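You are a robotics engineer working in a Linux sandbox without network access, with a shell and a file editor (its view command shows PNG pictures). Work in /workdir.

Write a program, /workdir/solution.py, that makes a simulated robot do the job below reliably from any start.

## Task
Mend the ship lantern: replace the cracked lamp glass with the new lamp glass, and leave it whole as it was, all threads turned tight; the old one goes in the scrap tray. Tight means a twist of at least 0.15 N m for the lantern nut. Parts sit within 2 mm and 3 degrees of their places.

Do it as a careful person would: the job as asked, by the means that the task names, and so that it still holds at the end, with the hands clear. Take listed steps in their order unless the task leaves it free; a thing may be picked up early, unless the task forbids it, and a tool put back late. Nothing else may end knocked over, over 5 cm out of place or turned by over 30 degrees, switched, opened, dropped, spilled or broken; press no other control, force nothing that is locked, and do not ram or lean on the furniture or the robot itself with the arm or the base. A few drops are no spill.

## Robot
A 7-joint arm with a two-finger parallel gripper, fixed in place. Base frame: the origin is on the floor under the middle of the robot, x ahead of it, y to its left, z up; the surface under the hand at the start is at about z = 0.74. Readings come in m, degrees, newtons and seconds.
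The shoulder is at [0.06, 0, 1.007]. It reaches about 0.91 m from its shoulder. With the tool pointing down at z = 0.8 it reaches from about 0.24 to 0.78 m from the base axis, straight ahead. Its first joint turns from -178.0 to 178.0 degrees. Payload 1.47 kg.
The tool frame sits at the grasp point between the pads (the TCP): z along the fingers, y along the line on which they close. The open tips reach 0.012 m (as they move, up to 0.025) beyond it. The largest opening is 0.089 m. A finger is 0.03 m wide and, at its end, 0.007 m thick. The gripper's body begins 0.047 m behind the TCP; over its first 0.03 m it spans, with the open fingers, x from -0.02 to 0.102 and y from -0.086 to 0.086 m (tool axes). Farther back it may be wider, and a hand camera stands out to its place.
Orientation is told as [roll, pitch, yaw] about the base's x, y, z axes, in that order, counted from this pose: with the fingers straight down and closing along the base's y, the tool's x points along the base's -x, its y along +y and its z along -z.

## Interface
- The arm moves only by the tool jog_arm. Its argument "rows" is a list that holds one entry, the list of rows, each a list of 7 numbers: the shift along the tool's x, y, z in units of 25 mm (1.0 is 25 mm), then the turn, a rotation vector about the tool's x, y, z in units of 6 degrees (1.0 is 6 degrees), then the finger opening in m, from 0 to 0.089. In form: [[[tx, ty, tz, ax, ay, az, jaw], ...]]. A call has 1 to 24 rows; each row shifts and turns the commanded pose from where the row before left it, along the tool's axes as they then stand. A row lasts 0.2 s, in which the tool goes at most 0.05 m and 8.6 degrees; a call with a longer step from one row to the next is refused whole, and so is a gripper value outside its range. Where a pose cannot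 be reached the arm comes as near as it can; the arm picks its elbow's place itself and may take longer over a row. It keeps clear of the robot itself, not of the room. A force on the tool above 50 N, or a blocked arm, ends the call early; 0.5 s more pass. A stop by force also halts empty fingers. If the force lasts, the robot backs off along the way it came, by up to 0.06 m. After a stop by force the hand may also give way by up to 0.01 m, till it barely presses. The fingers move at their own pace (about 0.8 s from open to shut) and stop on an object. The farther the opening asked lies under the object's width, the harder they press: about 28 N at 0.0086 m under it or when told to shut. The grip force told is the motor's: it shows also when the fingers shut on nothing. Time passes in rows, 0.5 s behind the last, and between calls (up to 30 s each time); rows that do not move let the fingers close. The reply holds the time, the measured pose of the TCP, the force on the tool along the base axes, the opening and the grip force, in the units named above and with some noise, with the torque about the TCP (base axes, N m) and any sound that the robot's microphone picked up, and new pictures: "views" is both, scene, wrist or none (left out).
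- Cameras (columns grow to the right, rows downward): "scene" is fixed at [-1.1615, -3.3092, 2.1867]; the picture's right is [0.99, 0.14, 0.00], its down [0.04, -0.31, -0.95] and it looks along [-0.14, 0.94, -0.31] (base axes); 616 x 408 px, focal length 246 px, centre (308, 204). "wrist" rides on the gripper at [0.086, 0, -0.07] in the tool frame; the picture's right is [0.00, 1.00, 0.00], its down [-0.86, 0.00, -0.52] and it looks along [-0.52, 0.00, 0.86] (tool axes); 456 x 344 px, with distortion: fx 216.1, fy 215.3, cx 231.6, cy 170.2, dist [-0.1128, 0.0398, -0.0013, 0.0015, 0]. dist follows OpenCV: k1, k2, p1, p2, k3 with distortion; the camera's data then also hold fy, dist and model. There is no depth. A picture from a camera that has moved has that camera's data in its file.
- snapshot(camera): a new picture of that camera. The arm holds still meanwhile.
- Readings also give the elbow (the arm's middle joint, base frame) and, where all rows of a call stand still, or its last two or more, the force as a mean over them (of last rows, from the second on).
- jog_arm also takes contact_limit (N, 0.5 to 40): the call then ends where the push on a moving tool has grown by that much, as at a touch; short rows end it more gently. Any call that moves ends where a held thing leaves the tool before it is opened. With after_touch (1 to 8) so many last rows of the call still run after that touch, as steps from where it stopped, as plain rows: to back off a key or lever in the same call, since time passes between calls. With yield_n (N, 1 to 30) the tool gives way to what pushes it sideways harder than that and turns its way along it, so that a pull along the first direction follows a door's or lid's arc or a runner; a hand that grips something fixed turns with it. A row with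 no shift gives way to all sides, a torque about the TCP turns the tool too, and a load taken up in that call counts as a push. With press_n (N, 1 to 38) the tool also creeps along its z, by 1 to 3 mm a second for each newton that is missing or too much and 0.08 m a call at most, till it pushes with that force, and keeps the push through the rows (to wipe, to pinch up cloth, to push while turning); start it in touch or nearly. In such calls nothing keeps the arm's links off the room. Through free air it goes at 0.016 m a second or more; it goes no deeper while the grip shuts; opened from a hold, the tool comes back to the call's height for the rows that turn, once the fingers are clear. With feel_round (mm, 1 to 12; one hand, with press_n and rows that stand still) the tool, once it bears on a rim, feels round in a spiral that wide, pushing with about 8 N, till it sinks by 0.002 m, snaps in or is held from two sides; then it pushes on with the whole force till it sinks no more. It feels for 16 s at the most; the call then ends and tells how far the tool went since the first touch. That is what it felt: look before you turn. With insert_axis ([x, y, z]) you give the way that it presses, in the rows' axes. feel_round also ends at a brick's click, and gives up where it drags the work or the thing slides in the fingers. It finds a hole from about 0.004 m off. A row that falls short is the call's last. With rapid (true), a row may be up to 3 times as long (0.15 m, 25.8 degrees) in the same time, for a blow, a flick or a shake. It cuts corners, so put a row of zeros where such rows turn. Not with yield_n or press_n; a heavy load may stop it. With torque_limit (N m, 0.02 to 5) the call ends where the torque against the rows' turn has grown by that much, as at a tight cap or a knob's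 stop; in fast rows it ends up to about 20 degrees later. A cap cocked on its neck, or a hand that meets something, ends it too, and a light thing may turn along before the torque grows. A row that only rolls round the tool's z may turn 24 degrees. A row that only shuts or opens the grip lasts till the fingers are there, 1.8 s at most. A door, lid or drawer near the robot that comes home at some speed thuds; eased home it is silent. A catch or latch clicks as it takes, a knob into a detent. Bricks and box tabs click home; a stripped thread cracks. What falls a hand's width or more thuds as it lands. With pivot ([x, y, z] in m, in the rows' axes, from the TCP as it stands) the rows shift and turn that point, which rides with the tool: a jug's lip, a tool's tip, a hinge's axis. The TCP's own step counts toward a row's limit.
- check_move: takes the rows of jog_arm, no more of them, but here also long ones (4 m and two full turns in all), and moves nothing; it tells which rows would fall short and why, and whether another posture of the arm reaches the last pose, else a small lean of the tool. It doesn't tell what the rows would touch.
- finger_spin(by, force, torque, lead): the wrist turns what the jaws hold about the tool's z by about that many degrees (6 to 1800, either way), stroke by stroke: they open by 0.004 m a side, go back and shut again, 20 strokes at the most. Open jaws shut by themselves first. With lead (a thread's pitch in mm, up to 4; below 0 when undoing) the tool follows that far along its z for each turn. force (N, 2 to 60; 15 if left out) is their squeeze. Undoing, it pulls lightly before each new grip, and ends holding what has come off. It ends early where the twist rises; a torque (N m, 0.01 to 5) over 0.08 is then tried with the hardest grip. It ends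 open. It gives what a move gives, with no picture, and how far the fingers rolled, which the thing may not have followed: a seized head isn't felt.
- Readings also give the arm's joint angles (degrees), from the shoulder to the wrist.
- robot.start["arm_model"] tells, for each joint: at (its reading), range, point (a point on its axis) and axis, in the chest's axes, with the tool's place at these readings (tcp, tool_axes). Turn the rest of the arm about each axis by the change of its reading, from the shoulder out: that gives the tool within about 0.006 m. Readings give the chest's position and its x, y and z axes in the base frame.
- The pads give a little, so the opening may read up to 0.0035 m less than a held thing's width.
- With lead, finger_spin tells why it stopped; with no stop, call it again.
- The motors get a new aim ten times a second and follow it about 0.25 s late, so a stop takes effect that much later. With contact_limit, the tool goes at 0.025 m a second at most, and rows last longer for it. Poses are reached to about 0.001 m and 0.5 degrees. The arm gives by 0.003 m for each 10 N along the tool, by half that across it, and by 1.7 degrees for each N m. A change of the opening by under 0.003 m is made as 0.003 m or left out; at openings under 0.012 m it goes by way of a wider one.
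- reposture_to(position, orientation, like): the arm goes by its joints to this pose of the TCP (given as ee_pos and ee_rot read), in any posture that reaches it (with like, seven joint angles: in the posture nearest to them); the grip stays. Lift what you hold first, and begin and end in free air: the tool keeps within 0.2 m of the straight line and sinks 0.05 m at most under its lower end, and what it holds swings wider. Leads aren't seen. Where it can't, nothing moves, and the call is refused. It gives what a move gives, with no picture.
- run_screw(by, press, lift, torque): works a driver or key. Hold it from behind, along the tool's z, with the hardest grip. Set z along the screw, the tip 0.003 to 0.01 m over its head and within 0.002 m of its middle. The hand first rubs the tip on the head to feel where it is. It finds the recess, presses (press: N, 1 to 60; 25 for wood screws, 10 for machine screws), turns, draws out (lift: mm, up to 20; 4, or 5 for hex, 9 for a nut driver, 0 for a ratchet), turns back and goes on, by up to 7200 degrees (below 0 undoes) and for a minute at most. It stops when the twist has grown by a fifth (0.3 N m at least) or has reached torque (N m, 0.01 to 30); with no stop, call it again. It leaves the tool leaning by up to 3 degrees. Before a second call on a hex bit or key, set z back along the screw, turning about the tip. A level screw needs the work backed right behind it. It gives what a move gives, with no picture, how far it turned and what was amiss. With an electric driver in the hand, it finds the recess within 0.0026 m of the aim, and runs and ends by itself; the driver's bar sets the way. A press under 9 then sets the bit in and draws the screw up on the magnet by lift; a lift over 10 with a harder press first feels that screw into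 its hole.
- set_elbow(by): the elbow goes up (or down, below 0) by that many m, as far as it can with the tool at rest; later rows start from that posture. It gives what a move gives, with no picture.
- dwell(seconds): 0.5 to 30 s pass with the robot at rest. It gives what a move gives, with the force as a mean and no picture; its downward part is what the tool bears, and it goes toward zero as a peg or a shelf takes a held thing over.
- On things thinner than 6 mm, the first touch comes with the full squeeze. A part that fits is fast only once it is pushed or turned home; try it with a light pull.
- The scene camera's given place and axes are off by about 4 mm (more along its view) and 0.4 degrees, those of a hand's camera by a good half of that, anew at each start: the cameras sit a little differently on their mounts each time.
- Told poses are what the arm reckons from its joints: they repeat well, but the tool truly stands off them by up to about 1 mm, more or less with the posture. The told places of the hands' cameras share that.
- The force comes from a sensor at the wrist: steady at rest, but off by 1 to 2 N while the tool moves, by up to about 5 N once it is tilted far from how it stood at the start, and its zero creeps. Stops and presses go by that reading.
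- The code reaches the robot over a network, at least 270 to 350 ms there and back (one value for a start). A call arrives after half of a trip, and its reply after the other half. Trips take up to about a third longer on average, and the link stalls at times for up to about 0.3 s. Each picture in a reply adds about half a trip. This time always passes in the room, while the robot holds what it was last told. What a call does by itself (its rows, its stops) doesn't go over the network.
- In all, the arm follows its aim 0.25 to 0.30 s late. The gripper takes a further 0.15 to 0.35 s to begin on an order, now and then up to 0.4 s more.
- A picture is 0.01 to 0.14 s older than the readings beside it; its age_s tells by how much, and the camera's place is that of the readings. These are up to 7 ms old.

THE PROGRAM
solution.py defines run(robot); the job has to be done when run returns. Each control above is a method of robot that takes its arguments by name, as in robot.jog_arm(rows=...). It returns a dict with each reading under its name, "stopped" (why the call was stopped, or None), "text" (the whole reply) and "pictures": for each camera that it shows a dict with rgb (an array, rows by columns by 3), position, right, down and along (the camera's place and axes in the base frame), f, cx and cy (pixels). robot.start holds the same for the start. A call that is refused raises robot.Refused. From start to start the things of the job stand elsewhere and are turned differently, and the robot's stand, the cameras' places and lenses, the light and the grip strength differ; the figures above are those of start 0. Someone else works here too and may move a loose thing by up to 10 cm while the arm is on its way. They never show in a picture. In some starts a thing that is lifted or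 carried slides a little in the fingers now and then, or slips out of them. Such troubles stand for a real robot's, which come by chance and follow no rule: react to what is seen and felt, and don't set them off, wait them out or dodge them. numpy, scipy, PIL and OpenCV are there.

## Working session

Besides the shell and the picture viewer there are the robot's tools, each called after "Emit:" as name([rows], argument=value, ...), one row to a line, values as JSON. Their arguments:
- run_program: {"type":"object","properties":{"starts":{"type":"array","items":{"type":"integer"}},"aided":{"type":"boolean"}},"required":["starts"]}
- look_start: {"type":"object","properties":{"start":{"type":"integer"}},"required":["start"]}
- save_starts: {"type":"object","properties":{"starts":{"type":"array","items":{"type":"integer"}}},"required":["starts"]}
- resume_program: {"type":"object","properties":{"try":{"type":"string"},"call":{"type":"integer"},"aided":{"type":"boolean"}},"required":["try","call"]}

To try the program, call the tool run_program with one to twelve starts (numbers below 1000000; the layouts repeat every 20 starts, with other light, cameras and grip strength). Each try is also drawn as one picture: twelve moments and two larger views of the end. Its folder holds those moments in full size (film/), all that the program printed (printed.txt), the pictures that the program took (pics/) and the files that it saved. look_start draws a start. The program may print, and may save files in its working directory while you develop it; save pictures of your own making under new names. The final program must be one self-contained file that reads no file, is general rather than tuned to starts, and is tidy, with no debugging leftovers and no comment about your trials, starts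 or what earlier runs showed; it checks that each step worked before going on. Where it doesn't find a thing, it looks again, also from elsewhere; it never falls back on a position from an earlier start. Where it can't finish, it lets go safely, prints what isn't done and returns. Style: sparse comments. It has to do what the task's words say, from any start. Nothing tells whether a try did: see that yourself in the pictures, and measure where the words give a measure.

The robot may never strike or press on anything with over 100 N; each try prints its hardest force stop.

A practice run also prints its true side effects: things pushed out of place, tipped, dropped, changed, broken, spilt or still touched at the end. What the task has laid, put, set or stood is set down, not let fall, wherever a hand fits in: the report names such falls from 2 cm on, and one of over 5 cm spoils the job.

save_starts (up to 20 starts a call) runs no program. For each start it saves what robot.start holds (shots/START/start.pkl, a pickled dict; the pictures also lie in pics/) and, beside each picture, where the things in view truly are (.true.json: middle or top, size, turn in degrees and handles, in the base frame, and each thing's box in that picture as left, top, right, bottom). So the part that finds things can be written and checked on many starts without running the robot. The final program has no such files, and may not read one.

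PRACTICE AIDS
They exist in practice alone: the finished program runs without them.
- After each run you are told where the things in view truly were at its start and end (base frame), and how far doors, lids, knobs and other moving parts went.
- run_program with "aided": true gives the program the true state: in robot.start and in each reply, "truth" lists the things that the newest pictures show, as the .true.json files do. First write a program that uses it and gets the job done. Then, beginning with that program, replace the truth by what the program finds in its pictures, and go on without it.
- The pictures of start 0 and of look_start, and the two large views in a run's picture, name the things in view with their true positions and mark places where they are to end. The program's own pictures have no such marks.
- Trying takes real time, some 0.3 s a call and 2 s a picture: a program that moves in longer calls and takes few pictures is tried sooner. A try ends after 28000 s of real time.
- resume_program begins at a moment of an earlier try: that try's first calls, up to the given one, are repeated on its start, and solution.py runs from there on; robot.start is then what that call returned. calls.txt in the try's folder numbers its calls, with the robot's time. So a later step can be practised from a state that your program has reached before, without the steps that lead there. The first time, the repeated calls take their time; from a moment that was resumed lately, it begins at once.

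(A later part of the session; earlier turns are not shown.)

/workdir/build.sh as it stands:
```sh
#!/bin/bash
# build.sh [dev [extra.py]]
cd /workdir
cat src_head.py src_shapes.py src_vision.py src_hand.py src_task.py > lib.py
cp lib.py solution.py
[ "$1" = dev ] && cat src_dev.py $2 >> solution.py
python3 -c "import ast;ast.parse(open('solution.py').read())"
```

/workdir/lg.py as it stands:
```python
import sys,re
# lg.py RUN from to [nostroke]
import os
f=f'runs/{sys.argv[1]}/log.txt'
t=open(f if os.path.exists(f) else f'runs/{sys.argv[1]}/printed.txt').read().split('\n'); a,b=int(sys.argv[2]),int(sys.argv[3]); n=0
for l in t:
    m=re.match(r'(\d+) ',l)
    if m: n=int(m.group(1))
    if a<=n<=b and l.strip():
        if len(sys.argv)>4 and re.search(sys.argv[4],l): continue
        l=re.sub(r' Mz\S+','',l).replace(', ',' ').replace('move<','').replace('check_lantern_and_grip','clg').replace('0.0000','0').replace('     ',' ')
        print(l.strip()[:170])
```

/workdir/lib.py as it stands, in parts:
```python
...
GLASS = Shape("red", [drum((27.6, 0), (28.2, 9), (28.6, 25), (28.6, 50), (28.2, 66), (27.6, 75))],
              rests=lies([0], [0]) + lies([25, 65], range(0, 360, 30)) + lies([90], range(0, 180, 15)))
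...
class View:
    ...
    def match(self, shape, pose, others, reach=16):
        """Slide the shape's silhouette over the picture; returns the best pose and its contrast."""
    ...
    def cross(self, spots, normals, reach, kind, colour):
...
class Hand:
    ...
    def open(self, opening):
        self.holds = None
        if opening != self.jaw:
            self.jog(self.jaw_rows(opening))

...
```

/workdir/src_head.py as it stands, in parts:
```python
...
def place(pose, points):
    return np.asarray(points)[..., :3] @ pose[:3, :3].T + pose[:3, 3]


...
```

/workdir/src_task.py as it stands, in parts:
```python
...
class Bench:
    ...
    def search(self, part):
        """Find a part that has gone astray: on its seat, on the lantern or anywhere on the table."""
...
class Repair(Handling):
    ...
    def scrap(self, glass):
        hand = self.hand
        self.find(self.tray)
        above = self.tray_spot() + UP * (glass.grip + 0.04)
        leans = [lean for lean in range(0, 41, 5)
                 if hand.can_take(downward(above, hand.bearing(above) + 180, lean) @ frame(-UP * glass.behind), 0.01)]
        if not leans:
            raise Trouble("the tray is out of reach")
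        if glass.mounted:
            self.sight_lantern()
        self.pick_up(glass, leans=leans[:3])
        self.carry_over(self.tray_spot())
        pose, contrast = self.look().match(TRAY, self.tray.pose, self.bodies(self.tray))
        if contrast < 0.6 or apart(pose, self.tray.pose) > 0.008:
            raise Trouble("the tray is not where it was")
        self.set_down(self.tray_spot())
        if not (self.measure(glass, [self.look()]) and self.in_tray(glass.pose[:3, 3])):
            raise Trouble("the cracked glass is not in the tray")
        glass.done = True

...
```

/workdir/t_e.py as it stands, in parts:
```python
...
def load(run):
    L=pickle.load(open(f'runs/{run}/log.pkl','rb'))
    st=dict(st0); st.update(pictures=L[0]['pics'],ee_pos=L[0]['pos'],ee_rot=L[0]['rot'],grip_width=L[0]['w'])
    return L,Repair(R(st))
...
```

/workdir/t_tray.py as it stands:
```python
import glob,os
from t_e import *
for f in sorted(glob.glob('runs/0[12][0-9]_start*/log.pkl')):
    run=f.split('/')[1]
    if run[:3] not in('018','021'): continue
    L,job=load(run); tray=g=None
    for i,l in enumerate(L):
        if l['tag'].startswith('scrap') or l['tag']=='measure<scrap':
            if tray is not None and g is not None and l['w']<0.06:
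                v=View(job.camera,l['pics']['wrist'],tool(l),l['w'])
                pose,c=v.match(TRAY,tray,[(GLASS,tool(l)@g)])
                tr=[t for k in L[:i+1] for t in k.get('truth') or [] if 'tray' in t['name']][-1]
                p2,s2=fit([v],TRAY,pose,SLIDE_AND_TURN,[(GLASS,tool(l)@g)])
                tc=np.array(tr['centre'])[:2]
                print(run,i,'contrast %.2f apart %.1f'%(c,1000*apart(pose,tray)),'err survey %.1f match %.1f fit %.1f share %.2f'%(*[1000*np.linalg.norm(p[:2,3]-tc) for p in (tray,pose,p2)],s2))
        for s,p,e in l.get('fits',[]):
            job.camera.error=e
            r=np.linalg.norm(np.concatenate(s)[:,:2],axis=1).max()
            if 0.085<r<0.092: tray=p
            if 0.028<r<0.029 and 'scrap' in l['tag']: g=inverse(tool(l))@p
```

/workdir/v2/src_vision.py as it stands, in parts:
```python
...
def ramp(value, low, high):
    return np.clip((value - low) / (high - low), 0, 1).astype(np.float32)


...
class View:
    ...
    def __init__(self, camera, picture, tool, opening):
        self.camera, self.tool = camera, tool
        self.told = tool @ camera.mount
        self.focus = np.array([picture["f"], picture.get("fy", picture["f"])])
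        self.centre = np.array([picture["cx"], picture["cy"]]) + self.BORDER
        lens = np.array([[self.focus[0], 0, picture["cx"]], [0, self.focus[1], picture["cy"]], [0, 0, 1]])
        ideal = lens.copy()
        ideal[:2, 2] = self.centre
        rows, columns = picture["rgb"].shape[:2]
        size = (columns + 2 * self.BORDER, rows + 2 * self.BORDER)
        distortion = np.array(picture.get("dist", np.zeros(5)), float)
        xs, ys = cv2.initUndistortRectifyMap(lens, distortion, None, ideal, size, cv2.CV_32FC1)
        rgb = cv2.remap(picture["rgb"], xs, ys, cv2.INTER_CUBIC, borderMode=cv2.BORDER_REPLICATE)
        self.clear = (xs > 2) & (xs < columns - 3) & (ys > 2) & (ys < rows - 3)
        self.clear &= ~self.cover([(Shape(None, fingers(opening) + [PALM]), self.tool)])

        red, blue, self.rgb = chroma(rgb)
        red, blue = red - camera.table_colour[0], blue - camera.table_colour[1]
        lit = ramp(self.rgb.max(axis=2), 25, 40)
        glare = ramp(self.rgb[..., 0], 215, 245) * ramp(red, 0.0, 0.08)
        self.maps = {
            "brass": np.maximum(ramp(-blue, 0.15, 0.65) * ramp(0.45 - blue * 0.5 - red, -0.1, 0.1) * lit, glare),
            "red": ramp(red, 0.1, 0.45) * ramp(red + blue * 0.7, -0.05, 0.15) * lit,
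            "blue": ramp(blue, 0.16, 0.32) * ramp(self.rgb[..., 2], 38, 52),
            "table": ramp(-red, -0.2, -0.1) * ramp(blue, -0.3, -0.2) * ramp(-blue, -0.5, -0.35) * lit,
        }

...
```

View /workdir/my/a.png

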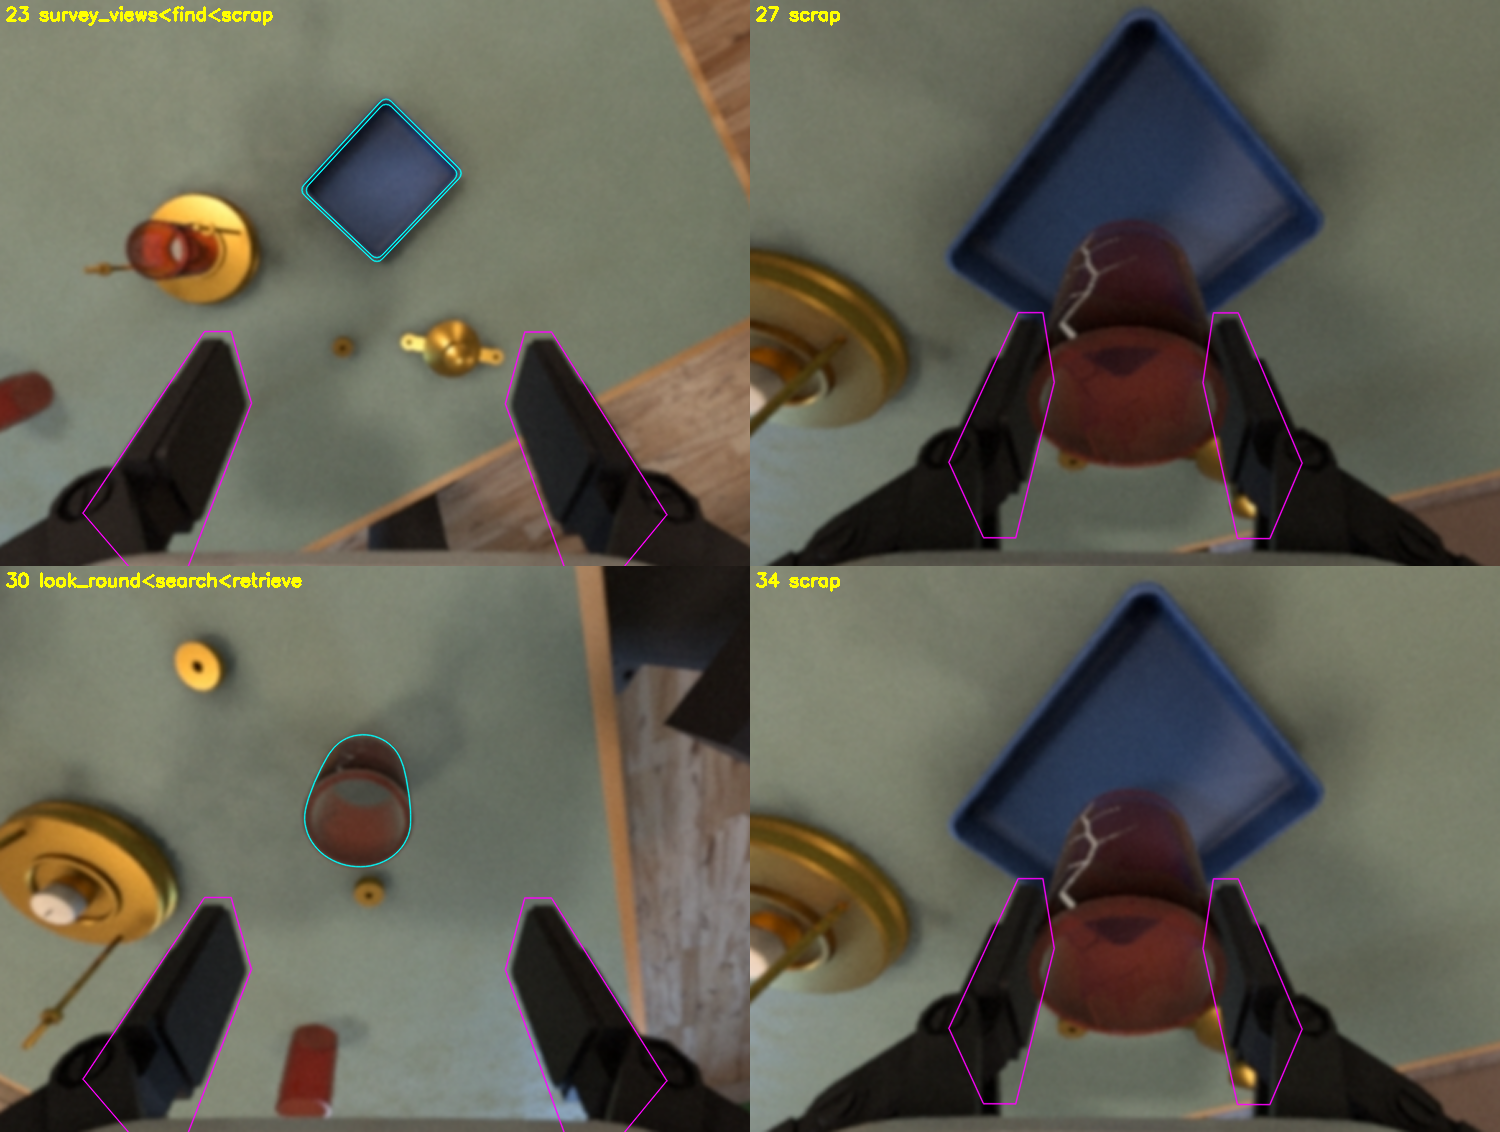

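```bash
cd /workdir && python3 - <<'EOF'
s=open('src_vision.py').read()
s=s.replace('''        self.maps = {
''','''        bluish = ramp(blue, 0.16, 0.32) * ramp(self.rgb[..., 2], 38, 52)
        self.maps = {
''').replace('''            "blue": ramp(blue, 0.16, 0.32) * ramp(self.rgb[..., 2], 38, 52),
''','''            "blue": cv2.morphologyEx(bluish, cv2.MORPH_CLOSE, cv2.getStructuringElement(cv2.MORPH_ELLIPSE, (19, 19))),
''')
open('src_vision.py','w').write(s)
EOF
./build.sh; python3 t_tray.py | awk '{print $1,$2,$4,$6,$11,$13,$15}' | column -c 160; cat t_spot.py
```

```text
import sys,glob,lib
from t_e import *
from multiprocessing import Pool
def one(run):
    L,job=load(run); out=[]
    _fit=lib.fit
    def f(views,shape,pose,slack,others=(),*a,**k):
        sc=views[0].match(shape,pose,others,1)[1]; p,s=_fit(views,shape,pose,slack,others,*a,**k); out.append('%.2f/%.2f'%(sc,s)); return p,s
    lib.fit=f
    idx=[i for i,l in enumerate(L) if 'find' in l['tag']]
    v=View(job.camera,L[idx[0]]['pics']['wrist'],tool(L[idx[0]]),L[idx[0]]['w'])
    for p in (job.lantern,job.tray,job.new): out.append(p.name.split()[-1]); job.spot(p,v)
    for i in idx[1:2]:
        f0=[x for l in L[:i] for x in l.get('fits',[])]; job.camera.error=f0[-1][2]
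        v=View(job.camera,L[i]['pics']['wrist'],tool(L[i]),L[i]['w']); out.append('tray'); job.spot(job.tray,v)
    lib.fit=_fit
    return run+' '+' '.join(out)
runs=[d[5:] for d in sorted(glob.glob('runs/01[568]*'))]
with Pool(4) as P:
    for r in P.imap(one,runs): print(r)bash: column: command not found
```

```bash
cd /workdir && python3 t_tray.py | awk '{printf "%s %s c%s a%s m%s f%s s%s%s", $1,$2,$4,$6,$11,$13,$15,(NR%2?" | ":"\n")}'; echo; timeout 550 python3 t_spot.py
```

```text
018_start0 23 c0.96 a3.7 m1.6 f0.9 s0.66 | 018_start0 34 c0.96 a4.6 m2.4 f1.0 s0.67
018_start0 45 c0.95 a4.6 m2.4 f0.9 s0.66 | 018_start0 56 c0.95 a4.6 m2.3 f0.9 s0.67
018_start11 23 c0.97 a3.9 m1.2 f0.7 s0.72 | 018_start12 23 c0.93 a3.8 m1.0 f0.3 s0.66
018_start13 23 c0.97 a2.8 m0.5 f0.2 s0.73 | 018_start14 23 c0.95 a5.1 m3.0 f1.4 s0.66
018_start17 28 c0.94 a6.2 m1.5 f0.4 s0.59 | 018_start17 44 c0.93 a7.0 m2.3 f0.5 s0.56
018_start17 51 c0.93 a6.2 m1.9 f0.7 s0.61 | 018_start17 58 c0.94 a6.2 m1.8 f0.3 s0.59
018_start18 23 c0.95 a2.7 m1.5 f0.2 s0.64 | 018_start24 23 c0.94 a5.1 m2.3 f1.5 s0.64
018_start24 30 c0.95 a5.1 m2.4 f1.3 s0.64 | 018_start24 37 c0.93 a5.1 m2.4 f1.6 s0.63
018_start24 44 c0.92 a5.1 m2.5 f1.6 s0.62 | 018_start3 23 c0.98 a3.6 m1.2 f0.3 s0.72
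018_start6 23 c0.97 a2.8 m1.3 f1.2 s0.64 | 018_start7 23 c0.96 a4.1 m1.1 f0.8 s0.71
018_start9 23 c0.98 a2.7 m0.6 f0.9 s0.53 | 018_start9 31 c0.97 a3.7 m0.6 f0.8 s0.55
018_start9 38 c0.97 a2.7 m0.8 f0.6 s0.56 | 018_start9 45 c0.98 a2.7 m0.6 f1.0 s0.57
021_start0 35 c0.94 a4.5 m1.9 f1.0 s0.66 | 021_start1 37 c0.96 a2.9 m0.0 f1.3 s0.63
021_start10 23 c0.92 a5.5 m2.2 f0.8 s0.67 | 021_start15 49 c0.98 a2.8 m1.0 f1.1 s0.73
021_start16 32 c0.97 a3.7 m0.7 f0.9 s0.71 | 021_start17 34 c0.95 a6.3 m2.2 f0.8 s0.59
021_start19 27 c0.93 a4.4 m1.7 f1.0 s0.63 | 021_start19 34 c0.96 a3.6 m1.6 f1.0 s0.65
021_start2 29 c0.97 a4.5 m1.6 f0.5 s0.76 | 021_start24 35 c0.91 a5.9 m3.5 f1.9 s0.64
021_start5 38 c0.95 a3.6 m1.1 f1.0 s0.69 | 021_start8 39 c0.96 a2.9 m0.3 f1.9 s0.72

015_start1 lantern 0.92/0.95 tray 0.95/0.89 glass 0.72/0.97 tray 0.96/0.90
015_start10 lantern 0.88/0.94 tray 0.95/0.74 glass 0.87/1.00 tray 0.95/0.68
015_start11 lantern 0.88/0.81 tray 0.93/0.85 glass 0.87/1.00 tray 0.95/0.65
015_start12 lantern 0.83/0.62 tray 0.90/0.51 glass 0.88/1.00
015_start13 lantern 0.89/0.91 tray 0.88/0.81 glass 0.88/1.00 tray 0.95/0.65
015_start14 lantern 0.89/0.96 tray 0.97/0.92 glass 0.89/1.00 tray 0.96/0.71
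015_start3 lantern 0.88/0.86 tray 0.89/0.87 glass 0.89/1.00 tray 0.95/0.80
015_start5 lantern 0.88/0.84 tray 0.89/0.61 glass 0.88/1.00 tray 0.96/0.90
015_start6 lantern 0.89/0.80 tray 0.93/0.66 glass 0.89/1.00 tray 0.96/0.69
015_start7 lantern 0.89/0.75 tray 0.90/0.90 glass 0.85/0.94
015_start8 lantern 0.87/0.93 tray 0.89/0.63 glass 0.87/1.00 tray 0.95/0.64
015_start9 lantern 0.80/0.70 tray 0.94/0.85 glass 0.88/1.00 tray 0.95/0.75
016_start15 lantern 0.90/0.88 tray 0.95/0.77 glass 0.89/1.00 tray 0.95/0.65
016_start16 lantern 0.89/0.76 tray 0.95/0.83 glass 0.86/1.00 tray 0.95/0.70
016_start17 lantern 0.91/0.95 tray 0.94/0.86 glass 0.87/1.00 tray 0.95/0.68
016_start18 lantern 0.88/0.74 tray 0.86/0.84 glass 0.90/1.00
016_start19 lantern 0.87/0.88 tray 0.94/0.61 glass 0.86/1.00 tray 0.95/0.64
016_start20 lantern 0.87/0.96 tray 0.95/0.87 glass 0.88/1.00 tray 0.95/0.70
016_start22 lantern 0.90/0.94 tray 0.96/0.88 glass 0.86/1.00 tray 0.95/0.61
016_start24 lantern 0.90/0.87 tray 0.90/0.87 glass 0.88/1.00 tray 0.95/0.70
016_start27 lantern 0.88/0.89 tray 0.90/0.88 glass 0.86/1.00 tray 0.95/0.62
016_start31 lantern 0.85/0.74 tray 0.93/0.86 glass 0.87/1.00 tray 0.95/0.63
016_start34 lantern 0.90/0.95 tray 0.96/0.86 glass 0.88/1.00 tray 0.96/0.65
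016_start6 lantern 0.89/0.80 tray 0.93/0.66 glass 0.89/1.00 tray 0.96/0.66
018_start0 lantern 0.88/0.92 tray 0.95/0.80 glass 0.87/1.00 tray 0.95/0.70
018_start11 lantern 0.88/0.82 tray 0.93/0.88 glass 0.87/1.00 tray 0.95/0.66
018_start12 lantern 0.83/0.69 tray 0.90/0.52 glass 0.88/0.98 tray 0.94/0.68
018_start13 lantern 0.88/0.90 tray 0.87/0.85 glass 0.89/1.00 tray 0.95/0.61
018_start14 lantern 0.89/0.96 tray 0.97/0.92 glass 0.89/1.00 tray 0.96/0.70
018_start17 lantern 0.91/0.94 tray 0.94/0.86 glass 0.87/1.00 tray 0.95/0.67
018_start18 lantern 0.88/0.74 tray 0.87/0.85 glass 0.91/1.00 tray 0.96/0.91
018_start24 lantern 0.90/0.86 tray 0.90/0.87 glass 0.88/1.00 tray 0.95/0.71
018_start3 lantern 0.89/0.86 tray 0.89/0.88 glass 0.89/1.00 tray 0.95/0.79
018_start6 lantern 0.89/0.83 tray 0.93/0.65 glass 0.89/1.00 tray 0.95/0.68
018_start7 lantern 0.89/0.74 tray 0.90/0.90 glass 0.85/0.96 tray 0.95/0.65
018_start9 lantern 0.81/0.67 tray 0.95/0.77 glass 0.87/1.00 tray 0.95/0.78
```

```bash
cd /workdir && sed -i 's/if contrast < 0.6 or apart(pose, self.tray.pose) > 0.008:/if contrast < 0.6 or apart(pose, self.tray.pose) > 0.012:/' src_task.py && head -8 runs/021_start19/printed.txt; python3 lg.py 021_start19 34 72 | cut -c1-190
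```

```text
DROP nut call 72
it slipped out of the fingers; trying again
SLID nut call 92 [ 0.7 -2.4 -0.2] 0.0
the tray is not where it was; trying again
EXAM pic 30 cracked glass (array([ 0.269, -0.348,  0.777]), 1) true ([0.269, -0.348, 0.777], 0)
DROP new glass call 178
emulated drop; trying again
EXAM pic 43 new glass (array([ 0.269, -0.348,  0.777]), 0) true ([0.269, -0.348, 0.777], 0)
34 92s stroke<unscrew<remove_nut [0.3824 -0.5473 0.879] [0.2 0.0 -81.8] F[-0.4 -0.3 -0.1] w0.0233/17 J[-80 40 29 79 -20 66 -147]
35 96s swing_back<unscrew<remove_nut [0.383 -0.5479 0.8786] [0.0 0.0 -37.1] F[-0.8 -0.2 -0.3] w0.0348/0 J[-40 40 -27 79 19 65 147]
36 100s stroke<unscrew<remove_nut [0.3826 -0.5477 0.8798] [0.1 0.0 -82.0] F[-0.4 -0.2 -0.1] w0.0233/16 J[-80 40 29 79 -20 66 -146]
37 105s swing_back<unscrew<remove_nut [0.3824 -0.5479 0.8795] [0.1 0.2 -37.1] F[-0.6 -0.3 -0.3] w0.0348/0 J[-40 40 -28 78 19 66 147]
38 109s stroke<unscrew<remove_nut [0.3827 -0.5479 0.8808] [0.0 0.1 -81.7] F[-0.6 -0.3 -0.1] w0.0233/27 J[-79 40 28 78 -20 66 -147]
39 111s rise<unscrew<remove_nut [0.3824 -0.5479 0.8835] [0.0 0.1 -82.0] F[-0.5 -0.4 -0.8] w0.0233/27 J[-79 40 28 78 -19 66 -147]
40 112s rest<unscrew<remove_nut [0.3824 -0.548 0.8835] [0.0 0.1 -82.0] F[-0.5 -0.4 -0.8] w0.0233/27 J[-79 40 28 78 -19 66 -147]
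41 114s rise<remove_nut [0.3825 -0.5473 0.8969] [0.0 0.1 -82.0] F[-0.3 -0.4 -0.8] w0.0233/27 J[-79 39 28 77 -19 68 -147]
42 PIC 8 remove_nut [0.3823 -0.5473 0.8964] w0.0233 F[-0.3 -0.3 -0.8]
TRUE nut[0.383 -0.547 0.873] y-105 t0
fit check_grip<remove_nut n1 r12 (0.3824 -0.5473 0.8649 y-82.0 t0.1) d(0.0 -0.1 -0.9) share 0.89
fit check_grip<remove_nut n1 r12 (0.3824 -0.5474 0.8648 y-82.0 t0.0) d(0.0 -0.1 -0.1) share 0.88
inhand [-0.2  0.1 31.6] tilt 0.1
43 121s travel<carry_over<park [0.2377 -0.458 0.7851] [0.1 -0.1 111.0] F[-0.3 -0.1 -0.7] w0.0233/27 J[-68 20 0 124 0 36 0]
44 124s feel_down<set_down<park [0.2379 -0.4586 0.7705] [0.1 -0.1 111.1] F[-0.6 -0.1 0.0] w0.0233/28 J[-68 22 0 124 0 34 0] TOUCH
45 125s open<let_go<set_down [0.2379 -0.4587 0.7706] [0.1 -0.1 111.1] F[-0.6 -0.2 -0.4] w0.0384/0 J[-68 22 0 124 0 34 0]
46 127s rise<set_down<park [0.2376 -0.4583 0.8055] [0.1 0.0 111.1] F[-0.4 -0.4 -0.5] w0.0384/0 J[-68 18 -1 123 0 39 0]
47 PIC 9 put_aside<remove_nut [0.2376 -0.4582 0.8052] w0.0384 F[-0.5 -0.5 -0.5]
TRUE nut[0.238 -0.459 0.747] y88 t0
fit measure<put_aside<remove_nut n1 r12 (0.2380 -0.4594 0.7399 y111.1 t0.0) d(0.4 -1.0 0.0) share 0.82
48 130s open<sight_lantern<straddle [0.2376 -0.4582 0.8052] [0.1 -0.1 111.1] F[-0.3 -0.5 -0.5] w0.0888/0 J[-68 18 -1 123 0 39 0]
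49 133s travel<sight_lantern<straddle [0.428 -0.5203 0.9139] [0.2 -0.3 121.5] F[-0.6 -0.4 -0.6] w0.0888/0 J[-58 36 5 75 -3 69 6]
50 PIC 10 sight_lantern<straddle<unscrew [0.428 -0.5201 0.9148] w0.0888 F[-0.5 -0.4 -0.4]
fit measure<sight_lantern<straddle n1 r66 (0.4277 -0.5199 0.7399 y31.1 t0.0) d(0.1 0.3 0.0) share 0.94
51 136s open<straddle<unscrew [0.428 -0.5202 0.9148] [0.1 -0.1 121.5] F[-0.6 -0.4 -0.3] w0.0377/0 J[-58 36 5 75 -3 69 6]
52 141s travel<straddle<unscrew [0.474 -0.4922 0.8963] [-0.2 0.1 -27.8] F[-0.4 0.0 -0.6] w0.0377/0 J[-36 40 -20 75 14 68 151]
53 PIC 11 straddle<unscrew<remove_nut [0.4735 -0.4925 0.8961] w0.0377 F[-0.3 -0.2 -0.3]
fit measure<straddle<unscrew n1 r66 (0.4282 -0.5198 0.7399 y31.5 t0.0) d(0.4 0.0 0.0) share 0.77
54 143s straddle<unscrew<remove_nut [0.4734 -0.4926 0.8903] [-0.2 0.0 -27.7] F[-0.7 -0.1 -0.5] w0.0377/0 J[-36 40 -20 75 14 67 150]
55 145s feel_down<straddle<unscrew [0.474 -0.4924 0.8738] [-0.2 0.0 -27.7] F[-0.3 -0.3 -0.3] w0.0377/0 J[-36 41 -20 77 14 65 150]
56 146s rest<unscrew<remove_nut [0.4738 -0.4926 0.8741] [-0.2 0.0 -27.7] F[-0.5 -0.1 -0.3] w0.0377/0 J[-36 41 -20 77 14 65 150]
57 151s stroke<unscrew<remove_nut [0.4733 -0.4922 0.8753] [0.0 -0.2 -72.6] F[-3.0 0.8 -0.4] w0.0233/27 J[-74 44 36 76 -26 68 -144]
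58 155s swing_back<unscrew<remove_nut [0.4731 -0.4926 0.8748] [-0.1 0.0 -27.8] F[-0.6 -0.4 -0.3] w0.0343/0 J[-37 40 -19 77 14 65 150]
59 160s stroke<unscrew<remove_nut [0.4735 -0.4924 0.8759] [-0.3 -0.2 -72.6] F[-1.7 0.3 -0.2] w0.0233/17 J[-74 44 36 76 -26 68 -143]
60 164s swing_back<unscrew<remove_nut [0.4736 -0.4925 0.876] [0.0 -0.1 -27.6] F[-0.2 -0.2 0.0] w0.0348/0 J[-36 40 -20 77 14 65 150]
61 168s stroke<unscrew<remove_nut [0.4735 -0.4928 0.8773] [-0.2 0.0 -72.7] F[-1.6 0.0 -0.6] w0.0233/16 J[-73 44 35 76 -26 68 -144]
62 173s swing_back<unscrew<remove_nut [0.4739 -0.4927 0.8775] [0.1 0.1 -27.7] F[-0.8 -0.1 -0.3] w0.0348/0 J[-37 40 -19 76 14 66 150]
63 177s stroke<unscrew<remove_nut [0.4735 -0.493 0.8778] [-0.1 -0.1 -72.7] F[-0.1 -2.5 -0.3] w0.0233/17 J[-74 44 35 76 -26 68 -144]
64 181s swing_back<unscrew<remove_nut [0.4741 -0.4925 0.8775] [0.0 0.0 -27.9] F[-0.6 -0.3 -0.4] w0.0348/0 J[-36 41 -20 76 14 66 150]
65 186s stroke<unscrew<remove_nut [0.4736 -0.4931 0.8791] [-0.2 0.0 -72.6] F[1.0 -3.5 -0.7] w0.0233/16 J[-74 45 37 75 -27 69 -143]
66 190s swing_back<unscrew<remove_nut [0.4739 -0.493 0.8783] [0.1 0.0 -27.9] F[-0.4 -0.6 -0.4] w0.0348/0 J[-36 41 -20 76 15 66 150]
67 195s stroke<unscrew<remove_nut [0.4737 -0.4929 0.88] [-0.2 -0.1 -72.5] F[-0.9 -0.7 -0.1] w0.0233/17 J[-74 44 36 76 -26 68 -144]
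68 199s swing_back<unscrew<remove_nut [0.4735 -0.4927 0.8796] [0.0 -0.1 -27.6] F[-0.3 -0.2 -0.5] w0.0348/0 J[-37 40 -19 76 14 66 150]
69 204s stroke<unscrew<remove_nut [0.4736 -0.4925 0.8807] [0.0 0.2 -72.5] F[-1.1 -0.6 -0.4] w0.0233/27 J[-74 44 36 75 -26 69 -144]
70 205s rise<unscrew<remove_nut [0.4735 -0.4925 0.8833] [0.0 0.2 -72.7] F[-0.5 -0.3 -0.8] w0.0233/27 J[-74 44 36 75 -26 69 -144]
71 207s rest<unscrew<remove_nut [0.4735 -0.4925 0.8831] [0.0 0.2 -72.7] F[-0.5 -0.3 -0.8] w0.0233/27 J[-74 44 36 75 -26 69 -144]
DROP nut call 72
72 210s rise<remove_nut [0.4735 -0.4925 0.8965] [0.0 0.2 -72.7] F[-0.4 -0.2 -0.6] w0.0137/0 J[-74 43 36 74 -25 71 -144] emulated drop
it slipped out of the fingers; trying again
```

```bash
cd /workdir && python3 lg.py 021_start19 73 100 | cut -c1-190; cat > drift.py <<'EOF'
import glob,pickle,sys,numpy as np
for f in sorted(sum([glob.glob(f'runs/{p}*/log.pkl') for p in sys.argv[1:]],[])):
    L=pickle.load(open(f,'rb')); T=[t for l in L for t in l.get('truth') or [] if t['name']=='ship lantern']
    if T:
        c=np.array([t['centre'][:2] for t in T]); y=np.array([t['yaw'] for t in T])
        print(f.split('/')[1],'drift %.0f mm %d deg'%(1000*np.linalg.norm(c-c[0],axis=1).max(),np.abs((y-y[0]+180)%360-180).max()),end=' | ')
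EOF
python3 drift.py 018 021
```

```text
73 211s open<get_clear [0.4735 -0.4925 0.8965] [0.0 0.2 -72.7] F[-0.3 -0.1 -0.4] w0.0384/0 J[-74 43 36 74 -25 71 -144]
74 213s rise<get_clear [0.4735 -0.4927 0.9365] [0.0 0.2 -72.7] F[-0.5 0.0 -0.7] w0.0384/0 J[-73 42 36 69 -24 76 -145]
75 215s open<look_round<search [0.4735 -0.4927 0.9364] [0.0 0.2 -72.7] F[-0.3 0.1 -0.6] w0.0888/0 J[-73 42 36 69 -24 76 -145]
76 217s travel<look_round<search [0.4288 -0.5198 0.915] [0.0 0.1 -134.9] F[0.1 0.1 0.0] w0.0888/0 J[-72 38 26 75 -17 70 -91]
77 PIC 12 look_round<search<retrieve [0.4285 -0.5202 0.9151] w0.0888 F[-0.1 0.1 -0.1]
TRUE ship lantern[0.428 -0.52 0.799] y-148 t0; hood[0.429 -0.52 0.86] y-148 t0; nut[0.474 -0.492 0.857] y-93 t0; cracked[0.428 -0.52 0.801] y-148 t0
78 221s roll_to<look_round<search [0.4288 -0.5198 0.9144] [0.0 0.0 24.9] F[-0.1 0.0 -0.4] w0.0888/0 J[-49 36 -8 76 5 69 98]
79 PIC 13 look_round<search<retrieve [0.4289 -0.5198 0.9143] w0.0888 F[0.1 0.0 -0.4]
fit measure<search<retrieve n2 r66 (0.4284 -0.5197 0.7399 y31.9 t0.0) d(0.2 0.1 0.0) share 0.86
fit on_seat<search<retrieve n2 r12 (0.4737 -0.4921 0.8491 y31.9 t0.0) d(0.3 -0.4 5.2) share 0.95
fit on_seat<search<retrieve n2 r12 (0.4732 -0.4923 0.8496 y31.9 t0.0) d(-0.2 -0.6 2.7) share 0.97
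fit on_seat<search<retrieve n2 r12 (0.4727 -0.4926 0.8501 y31.9 t0.0) d(-0.7 -0.9 0.2) share 0.97
80 226s travel<sight_lantern<straddle [0.4295 -0.5194 0.9152] [0.0 0.0 121.9] F[-0.3 -0.2 -0.3] w0.0888/0 J[-60 36 7 76 -4 69 6]
81 PIC 14 sight_lantern<straddle<unscrew [0.4293 -0.5196 0.9151] w0.0888 F[-0.4 -0.1 -0.2]
fit measure<sight_lantern<straddle n1 r66 (0.4279 -0.5198 0.7399 y31.3 t0.0) d(-0.5 -0.1 0.0) share 0.95
82 230s open<straddle<unscrew [0.4293 -0.5196 0.9151] [0.1 0.0 121.7] F[-0.3 0.0 -0.3] w0.0384/0 J[-59 36 7 75 -4 69 6]
83 234s travel<straddle<unscrew [0.4741 -0.4922 0.9017] [-0.2 0.0 -27.8] F[-0.1 -0.2 -0.6] w0.0384/0 J[-39 39 -16 74 10 68 152]
84 PIC 15 straddle<unscrew<remove_nut [0.4739 -0.4924 0.9021] w0.0384 F[-0.4 -0.3 -0.3]
fit measure<straddle<unscrew n1 r66 (0.4285 -0.5198 0.7399 y31.2 t0.0) d(0.6 0.0 0.0) share 0.76
85 237s straddle<unscrew<remove_nut [0.4738 -0.4925 0.8949] [-0.2 0.1 -27.7] F[-0.1 -0.2 -0.2] w0.0384/0 J[-39 39 -16 75 10 68 152]
86 239s feel_down<straddle<unscrew [0.4735 -0.4925 0.8794] [-0.2 0.1 -27.7] F[-0.6 0.2 -0.3] w0.0384/0 J[-39 40 -16 76 11 65 152]
87 240s rest<unscrew<remove_nut [0.4736 -0.4927 0.8798] [-0.2 0.0 -27.7] F[-0.6 0.1 -0.4] w0.0384/0 J[-39 40 -16 76 11 65 152]
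88 244s stroke<unscrew<remove_nut [0.4711 -0.4943 0.8798] [-0.4 -0.1 -72.8] F[-5.1 0.6 -0.5] w0.0245/28 J[-76 46 40 75 -30 70 -142]
89 246s rise<unscrew<remove_nut [0.472 -0.4941 0.8826] [-0.3 -0.1 -72.7] F[-3.4 -0.1 -1.2] w0.0245/28 J[-76 46 40 75 -30 70 -142]
90 247s rest<unscrew<remove_nut [0.472 -0.4941 0.8827] [-0.3 -0.1 -72.8] F[-3.2 -0.5 -1.6] w0.0245/28 J[-76 46 40 75 -30 70 -142]
91 249s rise<remove_nut [0.474 -0.4928 0.8968] [-0.1 -0.2 -72.9] F[-0.2 -0.1 -0.7] w0.0245/27 J[-76 45 41 74 -29 72 -142]
92 PIC 16 remove_nut [0.4739 -0.4927 0.8963] w0.0245 F[-0.4 -0.1 -0.8]
TRUE ship lantern[0.429 -0.526 0.799] y-143 t0; hood[0.429 -0.525 0.86] y-143 t0; nut[0.474 -0.492 0.873] y-86 t0; cracked[0.428 -0.525 0.801] y-144 t0
fit check_grip<remove_nut n1 r12 (0.4739 -0.4924 0.8662 y-72.9 t0.3) d(-2.0 -1.5 -0.3) share 0.85
fit check_grip<remove_nut n1 r12 (0.4738 -0.4923 0.8663 y-72.9 t0.2) d(-0.1 0.1 0.1) share 0.87
inhand [ 0.4  0.1 30. ] tilt 0.3
SLID nut call 92 [ 0.7 -2.4 -0.2] 0.0
93 256s travel<carry_over<park [0.3598 -0.3096 0.786] [0.2 -0.3 134.6] F[-0.4 0.1 -0.8] w0.0245/27 J[-62 12 16 137 -7 32 4]
94 259s feel_down<set_down<park [0.3597 -0.3103 0.7696] [0.1 -0.4 134.1] F[-0.7 0.0 0.2] w0.0245/28 J[-62 15 15 137 -8 30 6] TOUCH
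95 260s open<let_go<set_down [0.3597 -0.3103 0.7695] [0.1 -0.4 134.1] F[-0.5 -0.2 -0.5] w0.0384/0 J[-62 15 15 137 -8 30 6]
96 262s rise<set_down<park [0.3596 -0.3097 0.8047] [0.1 -0.3 134.1] F[-0.5 -0.2 -0.4] w0.0384/0 J[-62 9 16 136 -5 35 3]
97 PIC 17 put_aside<remove_nut [0.3596 -0.3098 0.8045] w0.0384 F[-0.6 -0.1 -0.6]
TRUE nut[0.36 -0.31 0.747] y121 t0
fit measure<put_aside<remove_nut n1 r12 (0.3599 -0.3106 0.7399 y134.1 t0.0) d(0.1 -0.1 0.0) share 0.90
98 266s open<sight_lantern<remove_hood [0.36 -0.3096 0.8044] [-0.2 -0.1 134.1] F[-0.6 0.2 -0.2] w0.0888/0 J[-62 9 16 136 -4 35 3]
99 268s travel<sight_lantern<remove_hood [0.4288 -0.5195 0.9142] [0.2 -0.3 121.6] F[-0.4 0.1 -0.5] w0.0888/0 J[-62 36 11 75 -7 69 8]
100 PIC 18 sight_lantern<remove_hood [0.4287 -0.5192 0.9145] w0.0888 F[-0.4 0.2 -0.4]
fit measure<sight_lantern<remove_hood n1 r66 (0.4291 -0.5257 0.7399 y37.1 t0.0) d(0.6 -5.9 0.0) share 0.86
018_start0 drift 0 mm 0 deg | 018_start11 drift 1 mm 0 deg | 018_start12 drift 1 mm 1 deg | 018_start13 drift 1 mm 1 deg | 018_start14 drift 1 mm 0 deg | 018_start17 drift 1 mm 1 deg | 018_start18 drift 1 mm 1 deg | 018_start24 drift 0 mm 0 deg | 018_start3 drift 1 mm 0 deg | 018_start6 drift 1 mm 1 deg | 018_start7 drift 0 mm 0 deg | 018_start9 drift 0 mm 0 deg | 021_start0 drift 1 mm 1 deg | 021_start1 drift 1 mm 1 deg | 021_start10 drift 1 mm 1 deg | 021_start15 drift 1 mm 1 deg | 021_start16 drift 1 mm 1 deg | 021_start17 drift 3 mm 1 deg | 021_start19 drift 6 mm 7 deg | 021_start2 drift 4 mm 1 deg | 021_start24 drift 6 mm 1 deg | 021_start5 drift 1 mm 1 deg | 021_start8 drift 1 mm 2 deg | 021_start9 drift 0 mm 1 deg | 
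```

```bash
cd /workdir && cat > fin.py <<'EOF'
import glob,pickle,sys,numpy as np
for f in sorted(sum([glob.glob(f'runs/{p}*/log.pkl') for p in sys.argv[1:]],[])):
    L=pickle.load(open(f,'rb')); T=L[-1].get('truth') or []
    g=lambda n:[t for t in T if n in t['name']]
    if not g('ship') or not g('hood'): continue
    la=g('ship')[0]; c=np.array(la['centre'])
    d=lambda t:np.round((np.array(t['centre'])-c)*1000).astype(int).tolist()
    print(f.split('/')[1],'hood',d(g('hood')[0]),(g('hood')[0]['yaw']-la['yaw']+90)%360-90,'glass',[ (d(t),t.get('tilt')) for t in g('new')],'nuts',[d(t)[2] for t in g('nut')])
print(T)
EOF
python3 fin.py 016 018 021
```

```text
016_start15 hood [0, 0, 61] 0.0 glass [([0, 0, 2], 0)] nuts [52, 52]
016_start16 hood [-1, 0, 61] 0.0 glass [([0, 0, 2], 0)] nuts [52, 52]
016_start17 hood [-47, 213, -29] -2.0 glass [([0, 0, 2], 0)] nuts [-52, -52]
016_start18 hood [0, 0, 61] 0.0 glass [([237, 204, -22], 0)] nuts [52, 52]
016_start19 hood [0, 1, 61] 0.0 glass [] nuts [52, 52]
016_start20 hood [0, 0, 61] 0.0 glass [([1, 0, 2], 0)] nuts [52, 52]
016_start22 hood [0, -1, 61] 0.0 glass [([0, 0, 2], 0)] nuts [52, 52]
016_start24 hood [1, 0, 61] 0.0 glass [([1, 0, 2], 0)] nuts [52, 52]
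016_start27 hood [1, 0, 61] 0.0 glass [([1, -1, 2], 0)] nuts [52, 52]
016_start31 hood [0, 0, 61] 0.0 glass [([0, 0, 2], 0)] nuts [52, 52]
016_start34 hood [0, 0, 61] 0.0 glass [([0, 0, 2], 0)] nuts [52, 52]
016_start6 hood [0, 1, 61] 0.0 glass [([0, 1, 2], 0)] nuts [-52, 52]
018_start0 hood [-153, 209, -32] -6.0 glass [([233, 212, -22], 0)] nuts [-52]
018_start11 hood [0, 0, 61] -1.0 glass [([-1, 0, 2], 0)] nuts [52, 52]
018_start12 hood [0, 0, 61] -1.0 glass [([0, -1, 2], 0)] nuts [52, 52]
018_start13 hood [1, -1, 61] 0.0 glass [([1, -1, 2], 0)] nuts [52, 52]
018_start14 hood [0, 0, 61] 0.0 glass [([0, 0, 2], 0)] nuts [52, 52]
018_start17 hood [39, 358, -32] 30.0 glass [([155, 219, -22], 0)] nuts [-52]
018_start18 hood [0, 1, 61] 0.0 glass [([1, 0, 2], 0)] nuts [52, 52]
018_start24 hood [64, 293, -32] -6.0 glass [([182, 147, -22], 0)] nuts [-52, -52]
018_start3 hood [0, 0, 61] 0.0 glass [([0, 0, 2], 0)] nuts [52, 52]
018_start6 hood [0, 0, 61] -1.0 glass [([0, 0, 2], 0)] nuts [52, 52]
018_start7 hood [0, 0, 61] 1.0 glass [([-1, 0, 2], 0)] nuts [52, 52]
018_start9 hood [1, 0, 61] 0.0 glass [([1, -1, 2], 0)] nuts [52, 52]
021_start0 hood [0, 0, 61] -1.0 glass [([0, -1, 2], 0)] nuts [52, 52]
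021_start1 hood [0, -1, 61] 0.0 glass [([1, -1, 2], 0)] nuts [52, 52]
021_start10 hood [1, 0, 61] 0.0 glass [([0, 1, 2], 0)] nuts [52, 52]
021_start15 hood [1, 0, 61] 0.0 glass [([1, -1, 2], 0)] nuts [52, 52]
021_start16 hood [0, -1, 61] 0.0 glass [([0, 0, 2], 0)] nuts [52, 52]
021_start17 hood [0, 0, 61] 0.0 glass [([0, 0, 2], 0)] nuts [52, 52]
021_start19 hood [1, -1, 61] 0.0 glass [] nuts [52, 52]
021_start2 hood [0, -1, 61] 0.0 glass [([0, 0, 2], 0)] nuts [52, -52]
021_start24 hood [0, 0, 61] 0.0 glass [([1, -1, 2], 180)] nuts [52, 52]
021_start5 hood [1, 0, 61] 0.0 glass [] nuts [52, 52]
021_start8 hood [0, 0, 61] -1.0 glass [([0, 0, 2], 0)] nuts [52, 52]
021_start9 hood [0, 0, 61] 0.0 glass [([183, 196, -22], 0)] nuts [-52, -52]
[{'name': 'ship lantern', 'centre': [0.423, -0.567, 0.799], 'size': [0.132, 0.132, 0.118], 'yaw': -166.0, 'tilt': 0, 'foot_top_z': [0.74, 0.858]}, {'name': 'new lamp glass', 'centre': [0.606, -0.371, 0.777], 'size': [0.056, 0.056, 0.075], 'yaw': 50.0, 'tilt': 0, 'foot_top_z': [0.74, 0.815]}, {'name': 'lantern hood', 'centre': [0.423, -0.567, 0.86], 'size': [0.124, 0.07, 0.053], 'yaw': -166.0, 'tilt': 0, 'foot_top_z': [0.833, 0.886]}, {'name': 'lantern nut', 'centre': [0.512, -0.534, 0.747], 'size': [0.025, 0.025, 0.014], 'yaw': -132.0, 'tilt': 0, 'foot_top_z': [0.74, 0.754]}, {'name': 'lantern nut', 'centre': [0.269, -0.56, 0.747], 'size': [0.025, 0.025, 0.014], 'yaw': 138.0, 'tilt': 0, 'foot_top_z': [0.74, 0.754]}, {'name': 'scrap tray', 'top': [0.293, -0.761, 0.744], 'size': [0.134, 0.114], 'yaw': -122.0}, {'name': 'scrap tray', 'centre': [0.293, -0.761, 0.754], 'size': [0.14, 0.12, 0.028], 'yaw': -122.0, 'tilt': 0, 'foot_top_z': [0.74, 0.768]}]
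```

```bash
cd /workdir && cat > t_top.py <<'EOF'
import glob
from t_e import *
for f in sorted(glob.glob('runs/0[12][0-9]_start*/log.pkl')):
    run=f.split('/')[1]
    if run[:3] not in('015','016','017','018','021'): continue
    L=pickle.load(open(f,'rb'))
    for name in ('new','cracked'):
        seq=[]
        for i,l in enumerate(L):
            for t in l.get('truth') or []:
                if name in t['name']:
                    k=(t['centre'],t['yaw'],t.get('tilt'))
                    if not seq or seq[-1][1:]!=k: seq.append((i,)+k)
        for j,s in enumerate(seq):
            if 60<s[3]<120 and j and not 60<seq[j-1][3]<120: print(run,name,seq[j-1:j+3],'end',seq[-1][3])
EOF
python3 t_top.py; grep -l "REAL SLIP\|left the tool" runs/*/log.txt | tr '\n' ' '; grep -h "left the tool" runs/015_start1[14]/log.txt runs/017*/log.txt | cut -c1-250
```

```text
015_start11 new [(30, [0.628, -0.291, 0.793], 33.0, 0), (31, [0.338, -0.426, 0.775], 84.0, 76)] end 76
015_start14 new [(30, [0.607, -0.365, 0.793], 17.0, 0), (31, [0.626, -0.413, 0.768], 38.0, 90)] end 90
017_start0 new [(7, [0.646, -0.328, 0.793], 20.0, 0), (8, [0.297, -0.367, 0.768], -119.0, 90), (11, [0.272, -0.344, 0.777], 84.0, 0), (15, [0.272, -0.344, 0.793], 84.0, 0)] end 180
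017_start0 new [(15, [0.272, -0.344, 0.793], 84.0, 0), (16, [0.241, -0.355, 0.768], -78.0, 90), (19, [0.271, -0.345, 0.777], -62.0, 0), (23, [0.272, -0.345, 0.794], -62.0, 0)] end 180
017_start0 new [(23, [0.272, -0.345, 0.794], -62.0, 0), (24, [0.261, -0.377, 0.768], -30.0, 90), (27, [0.272, -0.344, 0.777], 80.0, 180), (31, [0.273, -0.344, 0.793], 79.0, 180)] end 180
017_start0 new [(31, [0.273, -0.344, 0.793], 79.0, 180), (32, [0.294, -0.37, 0.768], 39.0, 90), (35, [0.342, -0.301, 0.777], 128.0, 180)] end 180
017_start1 new [(7, [0.592, -0.326, 0.794], 22.0, 0), (8, [0.371, -0.318, 0.768], 45.0, 90), (11, [0.441, -0.3, 0.777], 101.0, 0), (15, [0.441, -0.3, 0.794], 101.0, 0)] end 0
017_start1 new [(15, [0.441, -0.3, 0.794], 101.0, 0), (16, [0.361, -0.329, 0.768], 35.0, 90), (19, [0.443, -0.301, 0.777], 119.0, 0), (23, [0.443, -0.301, 0.794], 120.0, 0)] end 0
017_start1 new [(23, [0.443, -0.301, 0.794], 120.0, 0), (24, [0.333, -0.338, 0.768], -9.0, 90), (27, [0.339, -0.307, 0.777], -33.0, 180), (31, [0.339, -0.307, 0.793], -32.0, 180)] end 0
017_start1 new [(31, [0.339, -0.307, 0.793], -32.0, 180), (32, [0.365, -0.327, 0.768], -115.0, 90), (35, [0.337, -0.305, 0.777], 170.0, 0)] end 0
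017_start2 new [(7, [0.557, -0.337, 0.793], 64.0, 0), (8, [0.27, -0.395, 0.768], 25.0, 90), (11, [0.207, -0.437, 0.777], 8.0, 0), (15, [0.207, -0.437, 0.794], 8.0, 0)] end 0
017_start2 new [(15, [0.207, -0.437, 0.794], 8.0, 0), (16, [0.272, -0.388, 0.768], 26.0, 90), (19, [0.209, -0.43, 0.777], 25.0, 0), (23, [0.209, -0.429, 0.793], 25.0, 0)] end 0
017_start2 new [(23, [0.209, -0.429, 0.793], 25.0, 0), (24, [0.282, -0.377, 0.768], 68.0, 90), (30, [0.223, -0.422, 0.777], 40.0, 0)] end 0
018_start17 cracked [(34, [0.337, -0.321, 0.793], -49.0, 0), (35, [0.293, -0.461, 0.768], 47.0, 90), (38, [0.344, -0.313, 0.777], 171.0, 180), (43, [0.345, -0.312, 0.793], 172.0, 180)] end 180
021_start1 cracked [(22, [0.459, -0.513, 0.818], -151.0, 0), (23, [0.369, -0.376, 0.768], -137.0, 90), (26, [0.22, -0.493, 0.777], -70.0, 180), (30, [0.242, -0.49, 0.777], -65.0, 180)] end 180
021_start15 cracked [(33, [0.444, -0.538, 0.817], -159.0, 0), (34, [0.369, -0.337, 0.768], -170.0, 90), (39, [0.513, -0.212, 0.777], 158.0, 0), (48, [0.513, -0.214, 0.793], 158.0, 0)] end 0
021_start17 cracked [(24, [0.48, -0.513, 0.817], -139.0, 0), (25, [0.31, -0.467, 0.768], 151.0, 90), (33, [0.338, -0.32, 0.794], 84.0, 180), (34, [0.241, -0.657, 0.815], 55.0, 180)] end 180
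021_start24 new [(40, [0.658, -0.367, 0.793], 59.0, 0), (41, [0.196, -0.22, 0.768], 158.0, 90), (49, [0.155, -0.516, 0.777], 151.0, 180), (56, [0.155, -0.516, 0.793], 151.0, 180)] end 180
021_start24 cracked [(24, [0.474, -0.515, 0.818], -109.0, 0), (25, [0.246, -0.531, 0.768], -122.0, 90), (28, [0.156, -0.517, 0.777], -49.0, 0), (34, [0.157, -0.516, 0.793], -49.0, 0)] end 0
021_start5 cracked [(24, [0.43, -0.569, 0.818], -158.0, 0), (25, [0.202, -0.517, 0.768], -104.0, 90), (28, [0.463, -0.269, 0.777], 54.0, 0), (37, [0.463, -0.269, 0.793], 53.0, 0)] end 0
runs/015_start11/log.txt runs/015_start12/log.txt runs/015_start14/log.txt runs/015_start7/log.txt runs/016_start17/log.txt runs/016_start6/log.txt runs/018_start17/log.txt runs/018_start3/log.txt runs/020_start3/log.txt runs/021_start1/log.txt runs/021_start17/log.txt 136 335s travel<insert<fit_new_glass [0.4202, -0.4656, 0.8679] [-0.3, 0.1, -146.2] F[-0.5, 0.4, 0.3] Mz-0.01 w0.0447/0 J3,4,7 6 95 -84 stopped in row 21: the held thing left the tool; the commanded pose is now the measured one 
138 327s travel<insert<fit_new_glass [0.5505, -0.3801, 0.8419] [-0.1, -0.2, 123.6] F[-0.2, 0.4, -0.3] Mz0.00 w0.0447/0 J3,4,7 -24 86 8 stopped in row 5: the held thing left the tool; the commanded pose is now the measured one 
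```

```bash
cd /workdir && cat > t_top2.py <<'EOF'
import re
from t_e import *
for run,name,i,flip in (('018_start17','cracked',35,1),('021_start1','cracked',23,1),('021_start15','cracked',34,0),('021_start17','cracked',25,1),('021_start24','new',41,1),('021_start24','cracked',25,0),('021_start5','cracked',25,0)):
    L,job=load(run); n0=L[i]['n']
    lines=[l for l in open(f'runs/{run}/log.txt') if re.match(r'\d+ \d+s',l)]
    pos=lambda l:np.array(eval(re.search(r'\[[^\]]*\]',l).group(0)))
    drop=[l for l in lines if int(l.split()[0])<n0 and ('drop' in l or 'left the tool' in l)][-1]
    prev=lines[lines.index(drop)-1]
    grips=[l for l in lines if int(l.split()[0])>n0 and 'grip<take<retrieve' in l]
    ex=[l for l in L[i:] if 'examine' in l and l['n']<int(grips[0].split()[0])][-1]; e=ex['examine']; P=e['state'][e['me']][0]
    mid=place(P,GLASS.middle); ax=P[:3,2]; chosen=ax*np.sign((pos(grips[0])-mid)@ax); top=chosen*(-1 if flip else 1)
    d=(mid-pos(drop))*(1,1,0); v=(pos(drop)-pos(prev))*(1,1,0); v/=np.linalg.norm(v)
    print(run,name,'drop z',pos(drop)[2],'along top %.0f across %.0f'%(1000*d@top,1000*np.linalg.norm(np.cross(d,top))),'motion.top %.2f'%(v@top),'REAL' if 'left the tool' in drop else '', 'grips',len([g for g in grips if int(g.split()[0])<n0+40]))
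EOF
python3 t_top2.py
```

```text
018_start17 cracked drop z 0.8531 along top 0 across 10 motion.top 0.45 REAL grips 1
021_start1 cracked drop z 0.8434 along top 53 across 27 motion.top 1.00  grips 2
021_start15 cracked drop z 0.8771 along top -132 across 25 motion.top -0.99  grips 1
021_start17 cracked drop z 0.8695 along top 177 across 33 motion.top -1.00  grips 1
021_start24 new drop z 0.9275 along top 120 across 305 motion.top -0.67  grips 1
021_start24 cracked drop z 0.8694 along top 61 across 60 motion.top 0.54  grips 1
021_start5 cracked drop z 0.8658 along top 81 across 175 motion.top 0.27  grips 1
```

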